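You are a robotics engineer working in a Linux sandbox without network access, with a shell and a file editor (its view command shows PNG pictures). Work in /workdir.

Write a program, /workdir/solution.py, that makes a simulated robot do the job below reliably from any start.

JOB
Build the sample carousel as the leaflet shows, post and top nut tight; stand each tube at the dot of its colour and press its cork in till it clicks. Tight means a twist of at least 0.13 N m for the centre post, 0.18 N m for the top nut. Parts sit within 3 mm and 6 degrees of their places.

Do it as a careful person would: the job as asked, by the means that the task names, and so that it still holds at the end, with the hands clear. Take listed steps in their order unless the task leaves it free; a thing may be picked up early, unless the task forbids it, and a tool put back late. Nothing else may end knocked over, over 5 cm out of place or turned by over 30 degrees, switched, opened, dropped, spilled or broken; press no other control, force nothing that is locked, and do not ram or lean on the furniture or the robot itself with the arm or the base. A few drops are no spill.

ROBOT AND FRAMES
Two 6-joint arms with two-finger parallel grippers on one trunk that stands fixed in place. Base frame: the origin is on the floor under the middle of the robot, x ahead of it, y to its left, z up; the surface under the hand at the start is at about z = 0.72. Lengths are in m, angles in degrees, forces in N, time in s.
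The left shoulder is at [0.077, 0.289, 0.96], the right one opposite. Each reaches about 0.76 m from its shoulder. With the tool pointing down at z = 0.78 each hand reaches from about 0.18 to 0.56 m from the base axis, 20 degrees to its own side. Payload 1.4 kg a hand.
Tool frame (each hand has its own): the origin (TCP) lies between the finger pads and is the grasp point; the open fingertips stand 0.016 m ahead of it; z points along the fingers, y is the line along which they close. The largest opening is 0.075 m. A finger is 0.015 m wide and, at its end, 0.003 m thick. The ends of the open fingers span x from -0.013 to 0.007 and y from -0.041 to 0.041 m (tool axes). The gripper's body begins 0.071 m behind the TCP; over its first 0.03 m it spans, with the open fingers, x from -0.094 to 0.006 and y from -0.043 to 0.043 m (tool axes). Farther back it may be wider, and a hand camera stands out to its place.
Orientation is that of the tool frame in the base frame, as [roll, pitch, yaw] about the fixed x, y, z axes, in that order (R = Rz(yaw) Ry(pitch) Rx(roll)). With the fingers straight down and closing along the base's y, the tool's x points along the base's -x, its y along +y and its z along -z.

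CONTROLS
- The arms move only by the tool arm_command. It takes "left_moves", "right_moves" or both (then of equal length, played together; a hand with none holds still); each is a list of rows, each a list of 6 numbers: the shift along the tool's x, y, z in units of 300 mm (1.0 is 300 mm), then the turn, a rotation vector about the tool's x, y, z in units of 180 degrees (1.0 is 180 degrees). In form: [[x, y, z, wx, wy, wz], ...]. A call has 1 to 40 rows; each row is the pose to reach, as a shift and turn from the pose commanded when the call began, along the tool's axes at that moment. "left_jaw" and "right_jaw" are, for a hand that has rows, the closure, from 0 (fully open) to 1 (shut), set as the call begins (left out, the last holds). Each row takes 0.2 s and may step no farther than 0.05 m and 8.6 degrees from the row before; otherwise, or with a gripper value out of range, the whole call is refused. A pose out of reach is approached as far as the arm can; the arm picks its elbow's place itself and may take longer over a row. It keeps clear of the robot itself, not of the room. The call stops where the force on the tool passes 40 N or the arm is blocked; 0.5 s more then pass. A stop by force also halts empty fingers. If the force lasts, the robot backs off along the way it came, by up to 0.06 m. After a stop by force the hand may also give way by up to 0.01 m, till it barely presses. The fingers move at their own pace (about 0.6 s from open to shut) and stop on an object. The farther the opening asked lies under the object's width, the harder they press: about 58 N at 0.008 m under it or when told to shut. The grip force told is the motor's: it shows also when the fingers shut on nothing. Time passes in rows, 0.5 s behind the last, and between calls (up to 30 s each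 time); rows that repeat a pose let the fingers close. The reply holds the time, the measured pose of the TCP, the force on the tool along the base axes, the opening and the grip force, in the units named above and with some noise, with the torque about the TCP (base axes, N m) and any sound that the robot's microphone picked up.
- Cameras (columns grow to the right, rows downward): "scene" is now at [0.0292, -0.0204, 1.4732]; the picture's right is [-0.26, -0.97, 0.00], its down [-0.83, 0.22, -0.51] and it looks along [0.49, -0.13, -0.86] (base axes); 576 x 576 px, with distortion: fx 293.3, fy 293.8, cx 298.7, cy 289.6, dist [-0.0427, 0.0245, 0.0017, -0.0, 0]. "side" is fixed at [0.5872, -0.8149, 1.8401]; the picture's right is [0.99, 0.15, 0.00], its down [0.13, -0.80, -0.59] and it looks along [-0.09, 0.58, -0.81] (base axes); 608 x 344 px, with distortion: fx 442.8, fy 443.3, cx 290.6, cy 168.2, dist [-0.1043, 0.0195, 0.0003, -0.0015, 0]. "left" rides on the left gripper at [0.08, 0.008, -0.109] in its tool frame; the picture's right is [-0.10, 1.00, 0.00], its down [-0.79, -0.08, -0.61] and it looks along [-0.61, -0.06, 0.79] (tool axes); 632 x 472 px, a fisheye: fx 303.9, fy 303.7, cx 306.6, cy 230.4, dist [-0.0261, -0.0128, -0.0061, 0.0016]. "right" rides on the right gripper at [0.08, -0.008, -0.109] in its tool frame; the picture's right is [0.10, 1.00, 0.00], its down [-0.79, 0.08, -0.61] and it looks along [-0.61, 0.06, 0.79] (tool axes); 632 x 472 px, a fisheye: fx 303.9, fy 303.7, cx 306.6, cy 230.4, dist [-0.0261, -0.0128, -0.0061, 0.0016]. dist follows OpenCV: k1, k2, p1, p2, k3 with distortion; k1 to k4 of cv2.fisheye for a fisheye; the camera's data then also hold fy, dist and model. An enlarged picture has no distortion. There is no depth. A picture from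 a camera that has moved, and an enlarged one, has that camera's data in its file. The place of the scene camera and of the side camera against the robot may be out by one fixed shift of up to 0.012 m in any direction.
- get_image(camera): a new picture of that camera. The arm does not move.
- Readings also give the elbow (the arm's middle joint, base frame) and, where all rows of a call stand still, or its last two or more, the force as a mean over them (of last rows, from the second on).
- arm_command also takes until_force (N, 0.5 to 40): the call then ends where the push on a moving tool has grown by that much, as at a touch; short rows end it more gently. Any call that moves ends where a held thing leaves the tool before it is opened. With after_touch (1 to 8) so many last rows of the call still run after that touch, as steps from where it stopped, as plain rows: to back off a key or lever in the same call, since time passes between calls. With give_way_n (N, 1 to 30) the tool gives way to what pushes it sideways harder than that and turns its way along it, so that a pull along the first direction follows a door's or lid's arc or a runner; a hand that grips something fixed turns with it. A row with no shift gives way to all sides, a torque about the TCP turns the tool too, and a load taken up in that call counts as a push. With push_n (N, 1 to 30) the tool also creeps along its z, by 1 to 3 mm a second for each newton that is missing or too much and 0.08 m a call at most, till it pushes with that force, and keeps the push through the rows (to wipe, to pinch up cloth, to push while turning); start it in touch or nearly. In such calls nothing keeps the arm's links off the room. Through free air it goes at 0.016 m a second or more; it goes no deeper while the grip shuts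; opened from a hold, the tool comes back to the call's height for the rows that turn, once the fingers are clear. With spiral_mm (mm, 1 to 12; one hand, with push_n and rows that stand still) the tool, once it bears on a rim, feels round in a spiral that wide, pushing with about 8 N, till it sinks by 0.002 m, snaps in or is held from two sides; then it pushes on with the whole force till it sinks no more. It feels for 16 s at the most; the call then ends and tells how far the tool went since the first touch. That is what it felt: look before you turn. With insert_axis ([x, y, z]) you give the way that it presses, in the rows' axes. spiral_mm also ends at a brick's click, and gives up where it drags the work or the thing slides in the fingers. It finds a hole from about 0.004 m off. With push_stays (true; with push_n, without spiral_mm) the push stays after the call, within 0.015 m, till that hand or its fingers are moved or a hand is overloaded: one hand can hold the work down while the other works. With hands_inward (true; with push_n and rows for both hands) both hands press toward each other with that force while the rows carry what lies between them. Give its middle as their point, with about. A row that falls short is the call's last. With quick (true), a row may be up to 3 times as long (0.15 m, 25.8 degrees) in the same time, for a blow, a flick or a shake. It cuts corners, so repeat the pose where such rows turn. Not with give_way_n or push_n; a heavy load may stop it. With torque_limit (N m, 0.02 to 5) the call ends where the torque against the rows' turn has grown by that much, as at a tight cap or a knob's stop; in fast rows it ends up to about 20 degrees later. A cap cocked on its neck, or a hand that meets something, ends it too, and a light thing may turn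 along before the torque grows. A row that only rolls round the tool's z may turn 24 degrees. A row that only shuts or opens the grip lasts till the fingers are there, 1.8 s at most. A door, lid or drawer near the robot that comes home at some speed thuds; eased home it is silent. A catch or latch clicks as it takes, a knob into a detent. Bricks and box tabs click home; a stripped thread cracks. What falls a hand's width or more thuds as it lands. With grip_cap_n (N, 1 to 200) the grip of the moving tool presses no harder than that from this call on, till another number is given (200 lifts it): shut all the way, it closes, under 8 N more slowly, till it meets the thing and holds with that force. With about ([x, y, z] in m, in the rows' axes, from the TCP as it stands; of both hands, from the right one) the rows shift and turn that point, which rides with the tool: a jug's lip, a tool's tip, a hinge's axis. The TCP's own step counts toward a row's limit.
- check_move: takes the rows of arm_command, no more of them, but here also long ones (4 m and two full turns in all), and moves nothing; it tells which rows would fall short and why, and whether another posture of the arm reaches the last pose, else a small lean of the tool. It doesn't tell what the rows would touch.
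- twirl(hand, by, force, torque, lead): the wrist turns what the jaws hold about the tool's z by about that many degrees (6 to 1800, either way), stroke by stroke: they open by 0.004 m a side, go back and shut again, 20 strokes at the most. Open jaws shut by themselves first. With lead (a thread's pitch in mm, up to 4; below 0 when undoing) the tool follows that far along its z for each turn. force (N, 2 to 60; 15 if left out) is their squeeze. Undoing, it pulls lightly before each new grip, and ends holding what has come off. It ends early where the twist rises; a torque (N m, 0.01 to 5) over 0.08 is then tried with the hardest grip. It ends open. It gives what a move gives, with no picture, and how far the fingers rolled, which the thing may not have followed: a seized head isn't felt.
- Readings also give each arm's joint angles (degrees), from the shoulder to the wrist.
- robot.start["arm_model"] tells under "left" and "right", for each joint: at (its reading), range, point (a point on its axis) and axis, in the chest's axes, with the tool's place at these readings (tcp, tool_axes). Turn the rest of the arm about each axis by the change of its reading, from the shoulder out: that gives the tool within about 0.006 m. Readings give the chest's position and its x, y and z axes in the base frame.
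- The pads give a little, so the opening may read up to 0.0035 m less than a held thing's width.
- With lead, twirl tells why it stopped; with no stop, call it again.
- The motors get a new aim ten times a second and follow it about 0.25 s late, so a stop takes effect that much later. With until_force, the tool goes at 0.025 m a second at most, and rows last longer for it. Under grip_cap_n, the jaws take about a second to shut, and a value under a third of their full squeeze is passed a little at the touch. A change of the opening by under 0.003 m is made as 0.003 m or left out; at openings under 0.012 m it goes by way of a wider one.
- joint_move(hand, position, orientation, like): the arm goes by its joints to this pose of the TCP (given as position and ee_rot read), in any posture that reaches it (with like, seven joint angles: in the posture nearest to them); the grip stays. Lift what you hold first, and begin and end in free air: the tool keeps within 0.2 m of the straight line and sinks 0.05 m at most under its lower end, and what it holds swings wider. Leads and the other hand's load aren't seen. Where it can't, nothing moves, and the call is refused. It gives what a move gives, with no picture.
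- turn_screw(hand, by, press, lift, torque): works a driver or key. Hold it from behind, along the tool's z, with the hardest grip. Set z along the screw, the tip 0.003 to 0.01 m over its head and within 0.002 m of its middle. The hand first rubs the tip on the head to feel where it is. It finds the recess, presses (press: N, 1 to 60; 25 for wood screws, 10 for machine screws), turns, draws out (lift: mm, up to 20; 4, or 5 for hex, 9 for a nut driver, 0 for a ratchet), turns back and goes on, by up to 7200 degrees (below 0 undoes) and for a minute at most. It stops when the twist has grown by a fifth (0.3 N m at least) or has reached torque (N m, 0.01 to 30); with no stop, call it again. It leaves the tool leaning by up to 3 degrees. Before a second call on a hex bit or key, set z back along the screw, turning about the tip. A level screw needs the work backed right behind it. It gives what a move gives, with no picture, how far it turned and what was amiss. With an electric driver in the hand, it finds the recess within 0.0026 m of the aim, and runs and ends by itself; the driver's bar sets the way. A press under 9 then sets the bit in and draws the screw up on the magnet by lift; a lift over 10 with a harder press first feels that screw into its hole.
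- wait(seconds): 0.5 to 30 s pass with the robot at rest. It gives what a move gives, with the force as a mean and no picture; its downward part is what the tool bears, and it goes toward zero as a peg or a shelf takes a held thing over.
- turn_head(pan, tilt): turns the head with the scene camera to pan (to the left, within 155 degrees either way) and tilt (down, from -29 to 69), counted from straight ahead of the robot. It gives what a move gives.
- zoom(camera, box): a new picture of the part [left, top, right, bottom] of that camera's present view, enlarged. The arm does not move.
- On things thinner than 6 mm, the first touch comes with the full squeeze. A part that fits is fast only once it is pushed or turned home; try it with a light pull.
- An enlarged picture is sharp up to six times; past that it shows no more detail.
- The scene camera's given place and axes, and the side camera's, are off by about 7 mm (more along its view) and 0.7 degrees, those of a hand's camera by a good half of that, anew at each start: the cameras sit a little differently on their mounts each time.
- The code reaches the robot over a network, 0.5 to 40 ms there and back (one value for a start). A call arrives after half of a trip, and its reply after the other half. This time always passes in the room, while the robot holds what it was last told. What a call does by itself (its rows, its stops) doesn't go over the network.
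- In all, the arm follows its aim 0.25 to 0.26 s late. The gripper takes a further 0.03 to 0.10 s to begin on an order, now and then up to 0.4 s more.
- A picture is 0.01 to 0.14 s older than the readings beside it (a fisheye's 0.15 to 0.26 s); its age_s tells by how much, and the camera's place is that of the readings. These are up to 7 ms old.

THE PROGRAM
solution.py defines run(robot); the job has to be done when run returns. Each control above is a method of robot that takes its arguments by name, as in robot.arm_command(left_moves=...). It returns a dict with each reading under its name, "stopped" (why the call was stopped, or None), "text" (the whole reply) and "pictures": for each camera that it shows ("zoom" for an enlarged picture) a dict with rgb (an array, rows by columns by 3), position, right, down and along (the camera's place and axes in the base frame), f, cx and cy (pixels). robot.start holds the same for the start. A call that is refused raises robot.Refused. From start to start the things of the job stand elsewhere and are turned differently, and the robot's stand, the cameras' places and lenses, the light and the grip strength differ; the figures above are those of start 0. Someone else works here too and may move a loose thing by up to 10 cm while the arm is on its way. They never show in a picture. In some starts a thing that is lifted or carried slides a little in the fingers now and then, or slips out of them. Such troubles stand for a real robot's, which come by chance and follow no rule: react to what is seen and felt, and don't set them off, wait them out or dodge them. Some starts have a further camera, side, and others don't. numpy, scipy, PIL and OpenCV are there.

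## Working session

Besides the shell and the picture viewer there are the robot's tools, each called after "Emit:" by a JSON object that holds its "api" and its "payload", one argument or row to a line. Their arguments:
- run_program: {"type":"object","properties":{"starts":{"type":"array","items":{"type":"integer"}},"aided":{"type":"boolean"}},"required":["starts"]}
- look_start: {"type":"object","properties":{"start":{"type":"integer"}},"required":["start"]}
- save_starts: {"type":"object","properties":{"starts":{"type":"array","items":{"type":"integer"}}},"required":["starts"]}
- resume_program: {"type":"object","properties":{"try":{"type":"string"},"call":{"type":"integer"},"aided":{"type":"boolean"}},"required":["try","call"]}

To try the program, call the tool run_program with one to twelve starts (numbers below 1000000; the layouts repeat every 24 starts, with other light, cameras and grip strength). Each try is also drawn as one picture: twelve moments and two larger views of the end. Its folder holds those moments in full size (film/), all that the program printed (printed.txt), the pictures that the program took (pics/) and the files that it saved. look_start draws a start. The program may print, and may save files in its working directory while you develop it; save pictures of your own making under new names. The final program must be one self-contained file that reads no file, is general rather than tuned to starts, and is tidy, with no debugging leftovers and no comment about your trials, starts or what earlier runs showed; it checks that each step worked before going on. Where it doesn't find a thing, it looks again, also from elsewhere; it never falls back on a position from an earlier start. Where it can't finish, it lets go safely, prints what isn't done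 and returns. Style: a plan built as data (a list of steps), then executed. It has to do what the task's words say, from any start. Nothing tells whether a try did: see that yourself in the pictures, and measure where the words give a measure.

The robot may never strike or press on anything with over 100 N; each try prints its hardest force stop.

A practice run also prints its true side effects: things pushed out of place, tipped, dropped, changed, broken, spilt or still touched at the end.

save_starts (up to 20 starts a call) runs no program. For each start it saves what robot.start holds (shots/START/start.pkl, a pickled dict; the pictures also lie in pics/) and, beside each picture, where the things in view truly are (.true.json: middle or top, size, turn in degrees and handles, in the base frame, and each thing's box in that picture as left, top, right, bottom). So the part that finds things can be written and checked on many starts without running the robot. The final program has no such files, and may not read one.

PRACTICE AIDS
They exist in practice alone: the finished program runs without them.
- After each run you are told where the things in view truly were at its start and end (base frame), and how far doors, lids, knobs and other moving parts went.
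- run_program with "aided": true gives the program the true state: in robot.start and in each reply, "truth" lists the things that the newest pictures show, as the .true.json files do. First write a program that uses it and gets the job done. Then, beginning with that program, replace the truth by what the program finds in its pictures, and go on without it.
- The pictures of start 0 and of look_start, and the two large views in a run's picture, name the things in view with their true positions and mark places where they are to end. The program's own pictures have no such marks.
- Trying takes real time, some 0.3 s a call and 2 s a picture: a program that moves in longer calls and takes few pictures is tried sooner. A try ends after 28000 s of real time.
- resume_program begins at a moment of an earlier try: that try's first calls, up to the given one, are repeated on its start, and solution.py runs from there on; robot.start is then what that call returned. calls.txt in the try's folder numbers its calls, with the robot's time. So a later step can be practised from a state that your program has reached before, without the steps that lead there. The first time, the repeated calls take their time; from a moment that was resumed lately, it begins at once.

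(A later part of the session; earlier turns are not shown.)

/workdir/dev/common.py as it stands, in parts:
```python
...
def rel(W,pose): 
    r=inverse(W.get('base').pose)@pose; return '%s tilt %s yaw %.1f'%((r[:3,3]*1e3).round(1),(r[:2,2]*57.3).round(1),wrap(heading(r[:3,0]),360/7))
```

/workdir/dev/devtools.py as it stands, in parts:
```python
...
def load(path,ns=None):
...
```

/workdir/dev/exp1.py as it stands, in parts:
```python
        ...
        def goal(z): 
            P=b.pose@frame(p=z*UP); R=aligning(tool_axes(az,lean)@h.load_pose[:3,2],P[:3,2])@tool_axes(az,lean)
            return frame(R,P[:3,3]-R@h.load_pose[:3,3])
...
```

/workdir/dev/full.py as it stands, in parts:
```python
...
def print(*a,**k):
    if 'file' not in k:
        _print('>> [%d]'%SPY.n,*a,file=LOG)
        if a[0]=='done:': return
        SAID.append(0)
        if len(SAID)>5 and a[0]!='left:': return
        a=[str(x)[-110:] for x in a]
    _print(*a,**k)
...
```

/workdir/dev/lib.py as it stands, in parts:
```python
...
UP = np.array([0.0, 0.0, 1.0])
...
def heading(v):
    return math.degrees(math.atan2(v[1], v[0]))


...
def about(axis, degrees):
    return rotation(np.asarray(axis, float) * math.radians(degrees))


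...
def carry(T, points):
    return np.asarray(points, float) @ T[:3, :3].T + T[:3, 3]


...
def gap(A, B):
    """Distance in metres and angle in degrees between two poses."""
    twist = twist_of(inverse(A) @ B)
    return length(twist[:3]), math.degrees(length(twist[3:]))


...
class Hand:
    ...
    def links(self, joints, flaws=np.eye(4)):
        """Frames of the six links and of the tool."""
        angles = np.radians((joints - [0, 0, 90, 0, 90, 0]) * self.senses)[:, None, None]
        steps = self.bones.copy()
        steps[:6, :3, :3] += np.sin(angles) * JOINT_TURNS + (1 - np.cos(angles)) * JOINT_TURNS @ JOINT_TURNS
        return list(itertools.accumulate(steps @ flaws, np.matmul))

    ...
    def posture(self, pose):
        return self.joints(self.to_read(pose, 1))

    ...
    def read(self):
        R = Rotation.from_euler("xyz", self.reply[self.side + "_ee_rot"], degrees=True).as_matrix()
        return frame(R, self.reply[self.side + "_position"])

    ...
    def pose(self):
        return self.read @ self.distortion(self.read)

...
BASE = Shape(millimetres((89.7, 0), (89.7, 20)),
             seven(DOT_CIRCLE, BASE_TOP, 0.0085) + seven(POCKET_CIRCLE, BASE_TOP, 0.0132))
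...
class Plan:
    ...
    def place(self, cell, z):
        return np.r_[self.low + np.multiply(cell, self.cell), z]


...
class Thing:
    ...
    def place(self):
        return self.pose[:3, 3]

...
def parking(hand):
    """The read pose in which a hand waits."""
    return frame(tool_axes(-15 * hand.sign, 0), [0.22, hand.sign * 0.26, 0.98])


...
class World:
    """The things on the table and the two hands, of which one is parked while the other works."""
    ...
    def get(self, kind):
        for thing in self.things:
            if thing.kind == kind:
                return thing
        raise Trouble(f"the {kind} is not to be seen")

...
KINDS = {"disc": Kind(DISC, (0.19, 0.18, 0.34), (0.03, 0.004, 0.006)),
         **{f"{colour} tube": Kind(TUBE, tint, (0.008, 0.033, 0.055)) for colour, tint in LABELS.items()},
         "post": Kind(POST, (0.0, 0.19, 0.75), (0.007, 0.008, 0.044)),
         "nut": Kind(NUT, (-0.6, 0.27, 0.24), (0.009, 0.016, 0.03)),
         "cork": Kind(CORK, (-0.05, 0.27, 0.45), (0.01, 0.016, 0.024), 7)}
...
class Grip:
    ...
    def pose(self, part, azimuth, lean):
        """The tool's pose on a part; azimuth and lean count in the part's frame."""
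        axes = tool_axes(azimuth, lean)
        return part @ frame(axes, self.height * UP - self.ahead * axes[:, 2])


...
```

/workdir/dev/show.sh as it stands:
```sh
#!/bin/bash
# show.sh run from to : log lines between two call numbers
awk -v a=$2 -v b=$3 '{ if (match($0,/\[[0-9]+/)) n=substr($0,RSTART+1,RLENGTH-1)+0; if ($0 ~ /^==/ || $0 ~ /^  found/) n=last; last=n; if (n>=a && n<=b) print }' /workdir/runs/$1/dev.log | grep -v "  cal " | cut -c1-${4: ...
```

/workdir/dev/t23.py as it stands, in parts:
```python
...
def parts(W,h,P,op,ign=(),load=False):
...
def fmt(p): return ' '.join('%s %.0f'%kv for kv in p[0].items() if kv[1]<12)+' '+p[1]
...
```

```bash
cd /workdir; dev/show.sh 028_start75 112 160 150; dev/show.sh 028_start75 200 215 200
```

```text
  [112] push 0 miss [2.2 0.4 3.3] turn [ 0.4 -0.7  0. ] Fz 1.9 Tz 0.01 w 33.0
  [113] push 0 miss [-0.2 -0.7 -0.9] turn [-0.  -0.  -0.1] Fz 1.7 Tz 0.00 w 33.0
  [114] closed w 21.1 g 36
  [115] push 0 miss [-3.5 -2.4 -6.9] turn [-0.4  0.7 -0.1] Fz -2.7 Tz -0.01 w 21.1
  [117] fit POST_load 0.74 at [ 365.5 -123.9  752.2] moved [-0.5 -1.6 -0.4  0.1  0.2  0. ]
  [120] moved right to [465 -12 824] off 3.9 mm 0.2 deg F [-6. -4. -2.] w 21.1 cpu 0.0
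  [121] fit POST_load 0.78 at [467.7 -11.9 779.3] moved [-0.  -0.   0.1  0.   0.  -0. ]
  [122] fit STACK_fits 0.92 at [466.4 -10.6 720.6] moved [-0.9 -1.3  0.6  0.  -0.   0. ]
  [123] push 0 miss [ 0.3  0.3 -1.8] turn [-0.2  0.2 -0.4] Fz -1.3 Tz 0.04 w 21.1
 [123] work_in catch 0.0114 az 207
  [124] push 0 miss [-1.2 -1.3 -3. ] turn [-0.2  0.3 -0. ] Fz -3.1 Tz 0.00 w 21.1
  [125] push 2 miss [-2.  -1.3 -1.9] turn [-0.2  0.5 -0. ] Fz 0.9 Tz 0.03 w 21.1
  [126] push 3 miss [-2.1 -1.1  1.9] turn [-0.3  0.4  0.1] Fz 3.3 Tz -0.02 w 21.1
  [128] fit STACK_fits 0.91 at [465.3 -11.8 719.5] moved [ 1.   1.2 -1.  -0.   0.   0.1]
  [128] fit POST_on_ca 0.63 at [465.2 -11.6 742.8] moved [ 0.2  1.4 -0.3  0.7 -0.   0. ]
  [129] push 0 miss [-0.1 -0.8  0.5] turn [ 0.  -0.2  0. ] Fz -1.4 Tz 0.04 w 21.1
 [129] let_go 
  [131] push 0 miss [16.8 11.2  8.1] turn [ 3.  -4.4 -0.1] Fz -0.4 Tz 0.03 w 33.0
  [133 wait] !! {'stopped': 'stopped (right hand): the force on the tool passed its limit at 40 N (the readings are from after the stop); the commande
== trouble: call 133, t 184, real 371, cpu 32
>> [133] trouble with 'stand the post on the base's stud': the right hand: stopped (right hand): the force on the tool passed its limit at 40 N (the r
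 [133] withdraw left 0.0751
 [133] withdraw right 0.0330
  [136] push 0 miss [  1.7   1.1 -19.7] turn [ 0.  -0.1  0. ] Fz -8.0 Tz 0.01 w 41.1
  [137 arm_command] !! {'stopped': 'stopped in row 2 (right hand): the force on the tool passed its limit at 40 N (the readings are from after the sto
>> [137] trouble with 'stand the post on the base's stud': the right hand: stopped in row 2 (right hand): the force on the tool passed its limit at 40
 [137] withdraw left 0.0751
 [137] withdraw right 0.0411
  [140] push 0 miss [ -3.1  -0.3 -27. ] turn [-0.6  0.9  0.2] Fz -6.5 Tz 0.04 w 49.0
  [141 arm_command] !! {'stopped': 'stopped in row 1 (right hand): the force on the tool passed its limit at 40 N (the readings are from after the sto
>> [141] trouble with 'stand the post on the base's stud': the right hand: stopped in row 1 (right hand): the force on the tool passed its limit at 40
 [141] withdraw left 0.0751
 [141] withdraw right 0.0490
  [144] push 0 miss [  6.7   4.2 -25.8] turn [ 0.7 -1.1 -0.1] Fz -5.2 Tz 0.00 w 57.1
  [145 arm_command] !! {'stopped': 'stopped in row 3 (right hand): the force on the tool passed its limit at 40 N (the readings are from after the sto
>> [145] trouble with 'stand the post on the base's stud': the right hand: stopped in row 3 (right hand): the force on the tool passed its limit at 40
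 [145] withdraw left 0.0751
 [145] withdraw right 0.0571
  [148] push 0 miss [ 11.3   6.9 -15.4] turn [ 1.8 -2.7 -0. ] Fz -4.9 Tz -0.01 w 64.9
  [149 arm_command] !! {'stopped': 'stopped in row 2 (right hand): the force on the tool passed its limit at 40 N (the readings are from after the sto
>> [149] trouble with 'stand the post on the base's stud': the right hand: stopped in row 2 (right hand): the force on the tool passed its limit at 40
 [149] withdraw left 0.0751
 [149] withdraw right 0.0649
  [152] push 0 miss [12.2  7.8 -8.1] turn [ 2.2 -3.2  0.1] Fz -3.9 Tz -0.03 w 73.1
  [153 arm_command] !! {'stopped': 'stopped in row 2 (right hand): the force on the tool passed its limit at 40 N (the readings are from after the sto
>> [153] trouble with 'stand the post on the base's stud': the right hand: stopped in row 2 (right hand): the force on the tool passed its limit at 40
 [153] withdraw left 0.0751
 [153] withdraw right 0.0731
  [156] push 0 miss [ 7.7  4.9 -0.7] turn [ 1.6 -2.3  0. ] Fz -2.6 Tz 0.01 w 73.1
  [200] fit STACK_fits 0.91 at [467.1 -13.3 719.9] moved [-0.7  0.2 -0.3 -0.1  0.  -0.1]
  [200] fit POST_on_ca 0.66 at [467.  -13.3 743.4] moved [ 0.2 -0.2  0.3 -0.1  0.1  0. ]
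>> [200] done: stand the post on the base's stud
== tightten the post: call 200, t 268, real 493, cpu 49
  [207] moved right to [469 -16 859] off 7.0 mm 1.0 deg F [ 1.  1. -1.] w 32.6 cpu 0.1
  [208] fit STACK_fits 0.90 at [465.3 -13.5 722.9] moved [ 1.8  0.2  3.1 -0.1 -0.2  0.1]
  [208] fit POST_on_ca 0.61 at [465.5 -13.3 746.3] moved [ 0.   0.4 -0.2 -0.6  0.4 -0. ]
  [209] push 0 miss [-16.7 -10.5  36. ] turn [-1.3  2.2  0.1] Fz 8.9 Tz 0.05 w 32.6
== trouble: call 209, t 280, real 507, cpu 50
>> [209] trouble with 'tighten the post': something holds the right hand back
 [209] withdraw left 0.0751
 [209] withdraw right 0.0326
  [211 arm_command] !! {'right hand out of reach, approached as far as the arm can': "row 1 (row 1: the arm can't take that pose from this posture; short by 0.0 m and 5.0 degrees)"}
  [212] push 0 miss [-13.6  -7.  -38.3] turn [-0.2  0.5  0.4] Fz -0.2 Tz 0.06 w 40.8
  [213] push 0 miss [16.6  9.   3.9] turn [ 2.3 -4.1 -0.1] Fz -3.2 Tz 0.01 w 40.8
>> [215] trouble with 'tighten the post': no free way for the right hand
 [215] withdraw left 0.0751
 [215] withdraw right 0.0408
```

```bash
cd /workdir/dev; sed -n 128,137p ../runs/028_start75/calls.txt | cut -c1-250; cat > t46.py <<'E'
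from t23 import *
def state(f):
    st=load(f); hands=[]
    for d in st['hands']:
        h=object.__new__(Hand); h.__dict__.update(d); hands.append(h)
    W=World(hands); W.__dict__.update(st['world'])
    for t in W.things: t.shape=BASE if t.kind=='base' else KINDS[t.kind].shape
    return W
if __name__=='__main__':
  for f in sys.argv[1:]:
    W=state(f); print(f[-30:],'base',W.get('base').place.round(3),W.boards)
    for h in W.hands:
        if gap(h.read,parking(h))[0]>.03:
            print(' ',h.side,'pose',h.pose[:3,3].round(3),'read',h.read[:3,3],'J',np.delete(h.reply[h.side+'_joint angles'],2),'F',h.reply[h.side+'_force'],h.reply[h.side+'_torque'],'goal',h.goal[:3,3].round(3),h.posture(h.goal).round(1))
            print('   now',fmt(parts(W,h,h.pose,h.opening,(),True)),'\n   goal',fmt(parts(W,h,h.goal,h.opening,(),True)))
            L=h.links(h.posture(h.pose),h.flaws); b=W.get('base').place; A=about(UP,-heading(W.boards[0]))
            print('   rel. base: elbow, wrist, side, motor',[(A@(p-b)+[0,0,.72]).round(3) for p in (L[2][:3,3],L[3][:3,3],L[4][:3,3],carry(L[4],.07*UP))])
E
python3 t46.py ../runs/028_start75/st/0133_trouble.pkl ../runs/028_start75/st/0209_trouble.pkl ../runs/028_start83/st/*_trouble.pkl; cd ..;  dev/show.sh 028_start83 578 596 150;  dev/show.sh 028_start83 638 644 150
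```

```text
128 177.3 s zoom
129 178.6 s arm_command
130 180.0 s arm_command
131 181.9 s arm_command
132 183.0 s wait
133 183.7 s wait
134 184.8 s wait
135 186.1 s arm_command
136 187.1 s arm_command
137 187.9 s arm_command
28_start75/st/0133_trouble.pkl base [ 0.465 -0.012  0.72 ] (array([ 0.9986, -0.0523]), np.float64(0.6004688576846451))
  right pose [ 0.467 -0.011  0.837] read [0.4761 0.0153 0.8433] J [36.3 69.9 25.5 73.2 89.2  7.3] F [5.0, 3.6, 0.7] [0.04, -0.02, 0.02] goal [ 0.464 -0.012  0.86 ] [36.4 68.9 22.  77.5 89.2  7.4]
   now slack 6 dir -3 z 1.02 ball 5/32/5 j [36. 69. 28. 72. 89.  7.] 
   goal slack 3 dir -3 z 0.94 ball 23/31/23 j [36. 69. 22. 78. 89.  7.]
   rel. base: elbow, wrist, side, motor [array([-0.18 , -0.147,  1.052]), array([0.018, 0.003, 1.081]), array([0.022, 0.01 , 1.008]), array([0.078, 0.051, 1.016])]
28_start75/st/0209_trouble.pkl base [ 0.465 -0.013  0.723] (array([ 0.9986, -0.0523]), np.float64(0.6004688576846451))
  right pose [ 0.451 -0.027  0.836] read [0.4598 0.0019 0.8415] J [ 33.4  58.7  47.9  73.9  64.5 -96.2] F [2.7, 2.1, 8.9] [0.0, -0.09, 0.05] goal [ 0.467 -0.016  0.801] [ 33.4  63.2  47.2  67.5  64.4 -95.9]
   now apart 0 dir -3 z 1.00 ball 5/31/5 j [ 33.  58.  48.  74.  64. -96.] 
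   goal apart 5 dir -3 z 0.97 ball 5/31/5 j [ 33.  63.  47.  68.  64. -96.]
   rel. base: elbow, wrist, side, motor [array([-0.189, -0.168,  1.091]), array([ 0.018, -0.028,  1.075]), array([ 0.01 , -0.03 ,  1.003]), array([0.068, 0.009, 0.997])]
28_start83/st/0588_trouble.pkl base [ 0.446 -0.135  0.721] (array([ 0.7071, -0.7071]), np.float64(0.5488946688972801))
  left pose [ 0.599 -0.036  0.862] read [ 0.6173 -0.0505  0.8845] J [31.2 69.2 27.9 37.2 85.2 -3. ] F [8.0, -6.0, -0.4] [0.03, 0.02, 0.0] goal [ 0.599 -0.037  0.858] [31.2 72.1 22.3 40.9 85.2 -3. ]
   now slack 7 dir -45 z 0.96 ball 85/87/85 j [31. 68. 30. 36. 85. -3.] 
   goal slack 3 dir -45 z 0.96 ball 85/87/85 j [31. 72. 22. 41. 85. -3.]
   rel. base: elbow, wrist, side, motor [array([-0.322,  0.096,  1.052]), array([-0.083,  0.158,  1.075]), array([-0.037,  0.166,  1.017]), array([0.015, 0.179, 1.063])]
28_start83/st/0643_trouble.pkl base [ 0.446 -0.137  0.72 ] (array([ 0.7071, -0.7071]), np.float64(0.5488946688972801))
  left pose [0.585 0.068 0.827] read [0.6073 0.0551 0.8427] J [23.9 69.8 28.9 51.7 90.8  5.5] F [-11.5, 5.3, -1.8] [0.04, 0.06, -0.04] goal [0.607 0.057 0.855] [24.1 68.3 27.2 48.3 90.9  5.6]
   now slack 7 apart 11 dir 45 z 0.92 ball 26/37/23 j [24. 69. 30. 51. 91.  6.] 
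   goal slack 6 dir 45 z 0.96 ball 26/32/23 j [24. 68. 27. 48. 91.  6.]
   rel. base: elbow, wrist, side, motor [array([-0.331,  0.13 ,  1.05 ]), array([-0.101,  0.221,  1.067]), array([-0.073,  0.229,  0.998]), array([-0.013,  0.253,  1.027])]
  [579] moved left to [595 -33 855] off 1.7 mm 0.4 deg F [-6.  3. -1.] w 35.9 cpu 0.0
  [580] fit TUBE_recog 0.51 at [602.1 -39.5 720.1] moved [ 2.6 -2.8 -3.   0.2 -0.2 -0. ]
  [581] push 0 miss [ 0.7  0.  -1.9] turn [-0.1  0.2  0. ] Fz 0.1 Tz -0.03 w 35.9
  [582] push 0 miss [-1.7  1.8 -3.7] turn [0.3 0.7 0.1] Fz -0.1 Tz 0.00 w 35.9
  [583] push 0 miss [-1.7 -0.3 -1.1] turn [0.3 0.2 0. ] Fz -0.7 Tz -0.06 w 35.9
  [584] push 0 miss [-0.4 -2.1  2.3] turn [-0.3 -0.4 -0.3] Fz -0.8 Tz -0.05 w 35.9
  [585] push 0 miss [ 1.1 -0.   3.9] turn [-0.3 -0.4 -0.1] Fz 0.1 Tz -0.03 w 35.9
  [586] closed w 24.1 g 28
  [587] push 0 miss [-1.6  1.2  2.3] turn [-0.1  0.   0.1] Fz -0.3 Tz 0.01 w 24.1
  [588 wait] !! {'stopped': 'stopped (left hand): the force on the tool passed its limit at 40 N (the readings are from after the stop); the commanded
== trouble: call 588, t 993, real 1707, cpu 77
>> [588] trouble with 'stand the blue tube at its dot': the left hand: stopped (left hand): the force on the tool passed its limit at 40 N (the readin
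 [588] withdraw left 0.0241
 [589] set_aside 
  [590] push 0 miss [ 7.4 -4.8 33.1] turn [-2.2 -3.7  0. ] Fz -0.3 Tz 0.01 w 24.1
 [590] put_down at [486 147 720] axis [0. 0. 1.] az -20
  [591 arm_command] !! {'stopped': 'stopped in row 12 (left hand): the arm was blocked; the commanded pose is now the measured one', 'stopped in row 1
>> [591] trouble with 'stand the blue tube at its dot': the left hand: stopped in row 12 (left hand): the arm was blocked; the commanded pose is now t
 [591] withdraw left 0.0241
 [592] set_aside 
  [593] push 0 miss [ -7.6   2.8 -10.1] turn [0.5 1.4 0.1] Fz -1.5 Tz -0.04 w 24.1
  [594] push 0 miss [ 0.3 -0.6  1.6] turn [-0.2 -0.  -0. ] Fz -1.0 Tz 0.02 w 24.1
 [594] put_down at [405  12 720] axis [0. 0. 1.] az -40
  [595 arm_command] !! {'stopped': 'stopped in row 5 (left hand): the held thing left the tool; the commanded pose is now the measured one', 'stopped 
>> [595] trouble with 'stand the blue tube at its dot': the left hand: stopped in row 5 (left hand): the held thing left the tool; the commanded pose 
 [595] withdraw left 0.0070
  [643 arm_command] !! {'stopped': 'stopped in row 2 (left hand): the force on the tool passed its limit at 40 N (the readings are from after the stop
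== trouble: call 643, t 1068, real 1787, cpu 91
>> [643] trouble with 'stand the yellow tube at its dot': the left hand: stopped in row 2 (left hand): the force on the tool passed its limit at 40 N 
 [643] withdraw left 0.0359
```

View /workdir/runs/028_start75/film.png

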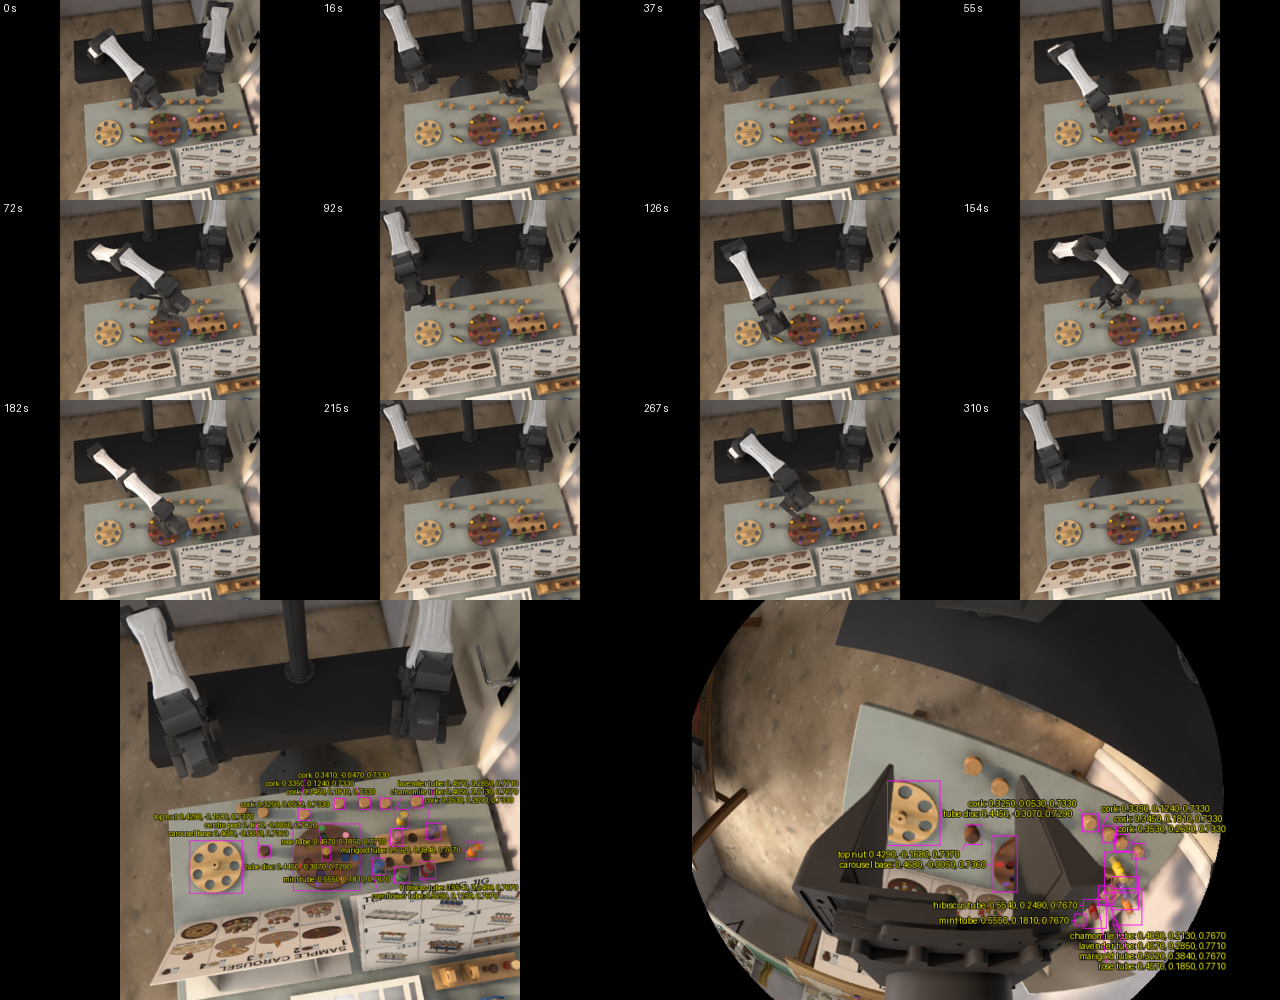

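```bash
cd /workdir; dev/show.sh 028_start76 86 102 170; echo ...; dev/show.sh 028_start76 140 166 200; echo ...;  dev/show.sh 028_start76 205 232 200
```

```text
  [87] moved right to [ 295 -195  930] off 2.2 mm 0.2 deg F [1. 1. 1.] w 75.1 cpu 0.0
  [88] fit POST_recog 0.60 at [ 370.7 -144.   731.3] moved [-0.3  0.8 -0.6  0.4 -0.   0. ]
 [88] pick post at [ 371 -144  731] axis [ 0.04 -1.   -0.  ]: right lean -92 az 190 mark 9
  [90] moved right to [ 371 -184  807] off 3.2 mm 0.4 deg F [ 0. -0.  1.] w 32.8 cpu 0.1
  [91] fit POST_recog 0.70 at [ 370.2 -144.7  730.7] moved [ 0.3 -0.5  0.6 -0.2 -0.   0. ]
  [92] push 0 miss [-1.3 -1.1 -0.7] turn [0.  0.  0.2] Fz 1.5 Tz -0.01 w 32.8
  [93] push 0 miss [-1.7 -0.3 -1.1] turn [-0.1  0.3 -0.1] Fz 0.3 Tz -0.01 w 32.8
  [94] push 0 miss [1.3 1.3 0.1] turn [ 0.   0.1 -0.2] Fz 0.8 Tz 0.00 w 32.8
  [95] push 0 miss [ 0.8 -0.1 -0.9] turn [ 0.  -0.   0.2] Fz -0.7 Tz -0.04 w 32.8
  [96] closed w 21.2 g 34
  [97 arm_command] !! {'stopped': 'stopped in row 4 (right hand): the held thing left the tool; the commanded pose is now the measured one', 'stopped in row 4 (right hand
== trouble: call 99, t 157, real 357, cpu 46
>> [99] trouble with 'stand the post on the base's stud': the post has slipped out of the fingers
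 [99] withdraw left 0.0751
 [99] withdraw right 0.0000
  [102] push 0 miss [-0.6 -0.7 -2.2] turn [-0.1  0.3 -0. ] Fz -0.6 Tz -0.01 w 36.0
...
  [140] push 0 miss [-0.6 -1.1 -0.9] turn [-0.1  0.4 -0. ] Fz 1.8 Tz -0.07 w 32.9
  [141] push 0 miss [-0.4 -0.3 -0.3] turn [ 0.   0.2 -0.2] Fz 0.4 Tz -0.05 w 32.9
  [142] closed w 21.2 g 34
  [143] push 0 miss [-1.5 -1.5 -5.6] turn [0.  0.2 0. ] Fz -4.0 Tz -0.01 w 21.2
  [145] fit POST_load 0.61 at [ 361.6 -151.8  762.4] moved [ 2.8 -1.1 -5.4  0.9 10.7 -0.1]
 [145] put_down at [ 388 -138  731] axis [-0.87 -0.5   0.  ] az 190
  [147] moved right to [ 353 -155  779] off 6.1 mm 1.5 deg F [-2. -1. -1.] w 21.2 cpu 0.1
  [148] fit POST_load 0.52 at [ 392.8 -133.9  762.2] moved [ 0.7 -0.1 -0.1 -0.  -0.2 -0. ]
  [149] push 0 miss [-0.8  0.1  1.4] turn [ 0.1 -0.1 -0.1] Fz 1.3 Tz 0.00 w 21.2
  [150] push 4.5 miss [ 2.4  2.1 -3.1] turn [ 0.4 -0.6 -0.1] Fz 3.8 Tz 0.02 w 21.2
  [151] push 1 miss [2.1 1.3 0.7] turn [ 0.3 -0.7  0.1] Fz 1.2 Tz -0.03 w 21.2
 [151] let_go 
  [153] push 0 miss [-3.3 -3.4 -3.2] turn [-1.   1.5  0.3] Fz -1.5 Tz 0.01 w 33.3
 [153] pick post at [ 390 -136  731] axis [-0.87 -0.5   0.  ]: right lean -52 az 169 mark 6
  [155] moved right to [ 351 -159  805] off 5.4 mm 0.8 deg F [-0.  1.  1.] w 33.3 cpu 0.2
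  [156] fit POST_recog 0.64 at [ 385.6 -134.1  729.3] moved [ 0.9 -4.6  2.9 -1.   0.  -0. ]
  [157] push 0 miss [-0.7 -0.7  0. ] turn [-0.1 -0.  -0. ] Fz 3.1 Tz 0.03 w 33.3
  [158] push 0 miss [-1.3 -1.3 -1.3] turn [-0.2  0.2 -0.1] Fz 0.4 Tz 0.00 w 33.3
  [159] push 0 miss [-1.2 -0.  -1. ] turn [0.2 0.3 0.3] Fz 0.7 Tz -0.03 w 33.3
  [160] push 0 miss [1.1 0.6 0.1] turn [ 0.  -0.2 -0. ] Fz -0.9 Tz 0.06 w 33.3
  [161] closed w 21.1 g 38
  [162 arm_command] !! {'stopped': 'stopped in row 4 (right hand): the held thing left the tool; the commanded pose is now the measured one', 'stopped in row 4 (right hand)': 'the held thing left the 
== trouble: call 164, t 298, real 581, cpu 99
>> [164] trouble with 'stand the post on the base's stud': the post has slipped out of the fingers
 [164] withdraw left 0.0751
 [164] withdraw right 0.0000
...
  [206] moved right to [ 311 -165  881] off 2.9 mm 0.6 deg F [ 0.  0. -0.] w 75.1 cpu 0.0
  [207] fit POST_recog 0.70 at [ 373.3 -139.1  731. ] moved [  1.8  -0.9  45.8 179.9   0.    0.6]
 [207] pick post at [ 373 -139  731] axis [-0.85 -0.53 -0.  ]: right lean -84 az 179 mark 9
  [209] moved right to [ 339 -161  807] off 2.1 mm 0.6 deg F [-1. -0.  0.] w 32.9 cpu 0.0
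  [210] fit POST_recog 0.70 at [ 372.6 -139.2  730.8] moved [ 0.2 -0.3  0.7 -0.1 -0.   0. ]
  [211] push 0 miss [1.2 0.5 1.4] turn [ 0.  -0.  -0.2] Fz 1.0 Tz -0.02 w 32.9
  [212] push 0 miss [ 0.1 -0.1  0.5] turn [0.1 0.3 0. ] Fz 0.5 Tz 0.02 w 32.9
  [213] closed w 21.2 g 34
  [214] push 0 miss [-4.1 -2.2 -6. ] turn [-0.5  1.  -0.1] Fz -2.6 Tz 0.01 w 21.2
  [216] fit POST_load 0.74 at [ 367.4 -140.8  763.8] moved [ 0.1 -0.9  0.7 -0.2 -0.1  0. ]
 [216] put_down at [ 379 -173  731] axis [-0.5   0.87  0.  ] az 180
  [218] moved right to [ 358 -139  770] off 4.4 mm 0.9 deg F [-0.  0. -1.] w 21.2 cpu 0.3
  [219] fit POST_load 0.66 at [ 381.7 -172.2  765. ] moved [ 0.   0.   0.   0.  -0.1 -0. ]
  [220] push 0 miss [-0.5 -0.2 -0.9] turn [-0.2  0.3 -0. ] Fz -1.2 Tz 0.01 w 21.2
  [221] push 4.5 miss [-3.  -2.6 -1.1] turn [-0.7  0.5 -0.3] Fz 5.4 Tz -0.06 w 21.2
  [222] push 1 miss [-2.8 -2.3  0.3] turn [-0.6  0.5 -0.2] Fz 0.0 Tz -0.04 w 21.2
 [222] let_go 
  [224] push 0 miss [-0.8 -1.1 -4.8] turn [-0.   0.3 -0.1] Fz -0.2 Tz -0.07 w 33.1
 [224] pick post at [ 375 -176  731] axis [-0.5   0.87  0.  ]: left lean -52 az 179 mark 8
  [226] moved right to [ 219 -265  980] off 1.0 mm 0.9 deg F [0. 0. 0.] w 33.1 cpu 0.1
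  [228] moved left to [ 353 -136  805] off 3.3 mm 0.4 deg F [-0.  1.  0.] w 33.1 cpu 0.0
  [229] fit POST_recog 0.65 at [ 375.4 -178.   731.1] moved [-0.2  1.2 -1.8  0.6  0.1 -0. ]
  [230] push 0 miss [ 0.1 -0.9  0.7] turn [ 0.1  0.  -0.1] Fz 0.4 Tz -0.01 w 33.1
  [231] push 0 miss [ 0.9 -0.7  0.9] turn [ 0.1 -0.1  0.1] Fz 0.2 Tz 0.03 w 33.1
  [232] closed w 20.9 g 34
```

```bash
cd /workdir; dev/show.sh 028_start73 696 716 150; dev/show.sh 028_start73 842 853 150; ls runs/028_start76/ov | head -12; ls runs/028_start73/ov | grep "^070\|^085"
```

```text
  [697] fit STACK_fits 0.77 at [492.8  20.8 715.5] moved [ 0.4 -2.2 -1.8  0.  -0.1  0.2]
  [697] fit TUBE_on_ca 0.33 at [514.1  68.1 725.7] moved [-0.1  0.1 -1.   0.2  0.8  0. ]
  [698] push 0 miss [ 1.6 -0.7  0.5] turn [ 0.1  0.1 -0.4] Fz 1.8 Tz 0.02 w 23.9
 [698] let_go 
  [700] push 0 miss [-2.1  0.6 -6.8] turn [0.2 0.4 0. ] Fz -1.2 Tz 0.01 w 36.1
  [702] fit STACK_fits 0.76 at [494.2  20.5 717. ] moved [-0.9  1.2  1.5  0.2  0.1  0. ]
  [702] fit TUBE_on_ca 0.38 at [515.5  67.9 726.8] moved [-0.   0.1 -0.5  0.3 -0.7  0. ]
>> [702] done: stand the orange tube at its dot
== presse green tube: call 702, t 1094, real 1905, cpu 64
 [702] pick cork at [531 308 720] axis [-0.   -0.01  1.  ]: left lean 16 az -1 mark 15
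  [704] moved left to [530 308 781] off 6.7 mm 0.9 deg F [ 0. -0.  0.] w 41.0 cpu 0.1
  [705] fit CORK_recog 0.01 at [533.1 311.8 720. ] moved [ 1.9  4.   0.  -0.   0.   0. ]
  [706] fit CORK_recog 0.02 at [555.6 312.9 720.4] moved [24.4  5.1  0.3 -0.   0.   0. ]
== trouble: call 706, t 1099, real 1913, cpu 65
>> [706] trouble with 'press a cork into the green tube': the cork is not seen where it should be
 [706] withdraw left 0.0410
  [709] push 0 miss [-2.3 -0.3 -5.8] turn [-0.1  1.   0.1] Fz -2.1 Tz 0.02 w 49.0
  [711] moved left to [220 255 982] off 2.5 mm 0.6 deg F [1. 0. 1.] w 49.0 cpu 0.0
 [711] withdraw right 0.0319
 [711] look_again 
  [713] moved left to [ 270  310 1000] off 3.3 mm 0.3 deg F [-1. -0. -1.] w 74.9 cpu 0.0
  [716] moved left to [ 360  310 1040] off 1.3 mm 0.2 deg F [-1.  0. -1.] w 74.9 cpu 0.0
  [842] push 0 miss [-1.3 -2.1 -3. ] turn [-0.3  0.1  0. ] Fz 0.2 Tz -0.03 w 41.0
  [843] push 0 miss [0.4 0.3 0.1] turn [-0.1  0.1 -0.1] Fz 0.1 Tz 0.00 w 41.0
  [844] closed w 28.5 g 34
  [845] push 0 miss [-0.4 -1.5 -3.9] turn [-0.3  0.2 -0.1] Fz -0.8 Tz 0.02 w 28.5
  [847] fit CORK_load 0.67 at [342.5 156.7 760.5] moved [-0.8 -1.4  1.8  0.6 -0.1 -0. ]
  [849] moved right to [543  34 870] off 5.0 mm 0.5 deg F [0. 0. 0.] w 28.5 cpu 0.1
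  [850] fit CORK_load 0.60 at [543.6  35.2 851.7] moved [-0.1 -0.2  0.1 -0.  -0.   0. ]
  [851] fit STACK_fits 0.28 at [496.6  16.7 718.2] moved [ 0.   3.7  1.2 -0.  -0.2  0.2]
  [851] fit STACK_fits 0.28 at [496.6  16.7 718.2] moved [-1.5  3.4  1.2  0.  -0.2 24.2]
  [851] fit STACK_fits 0.32 at [496.7  17.1 717.8] moved [-1.7  3.1  0.8  0.  -0.2 24.4]
== trouble: call 851, t 1307, real 2239, cpu 109
>> [851] trouble with 'press a cork into the purple tube': the base is not seen where it should be
 [851] withdraw left 0.0749
 [851] withdraw right 0.0285
 [852] set_aside 
  [853] push 0 miss [0.5 0.5 1.3] turn [ 0.2 -0.3 -0. ] Fz -1.0 Tz -0.01 w 28.5
 [853] put_down at [ 348 -128  720] axis [0. 0. 1.] az 30
0088_POST_recog.jpg
0091_POST_recog.jpg
0133_STACK_fits.jpg
0136_POST_recog.jpg
0139_POST_recog.jpg
0145_POST_load.jpg
0148_POST_load.jpg
0156_POST_recog.jpg
0204_STACK_fits.jpg
0207_POST_recog.jpg
0210_POST_recog.jpg
0216_POST_load.jpg
0702_STACK_fits.jpg
0702_TUBE_on_ca.jpg
0705_CORK_recog.jpg
0706_CORK_recog.jpg
0850_CORK_load.jpg
0851_STACK_fits.jpg
0856_CORK_load.jpg
```

```bash
cd /workdir; ls; wc -l src/*.py
```

```text
build.py
dev
kin0.py
mont.py
pics
runs
shots
solution.py
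src
src_bak6
start0
summ.py
v
   12 src/00_head.py
  124 src/10_geometry.py
   99 src/15_view.py
  237 src/20_arm.py
  252 src/25_shapes.py
  135 src/30_calibration.py
  245 src/40_world.py
  184 src/45_survey.py
  214 src/50_looking.py
  283 src/60_handling.py
  210 src/70_assembly.py
   97 src/80_plan.py
 2092 total
```

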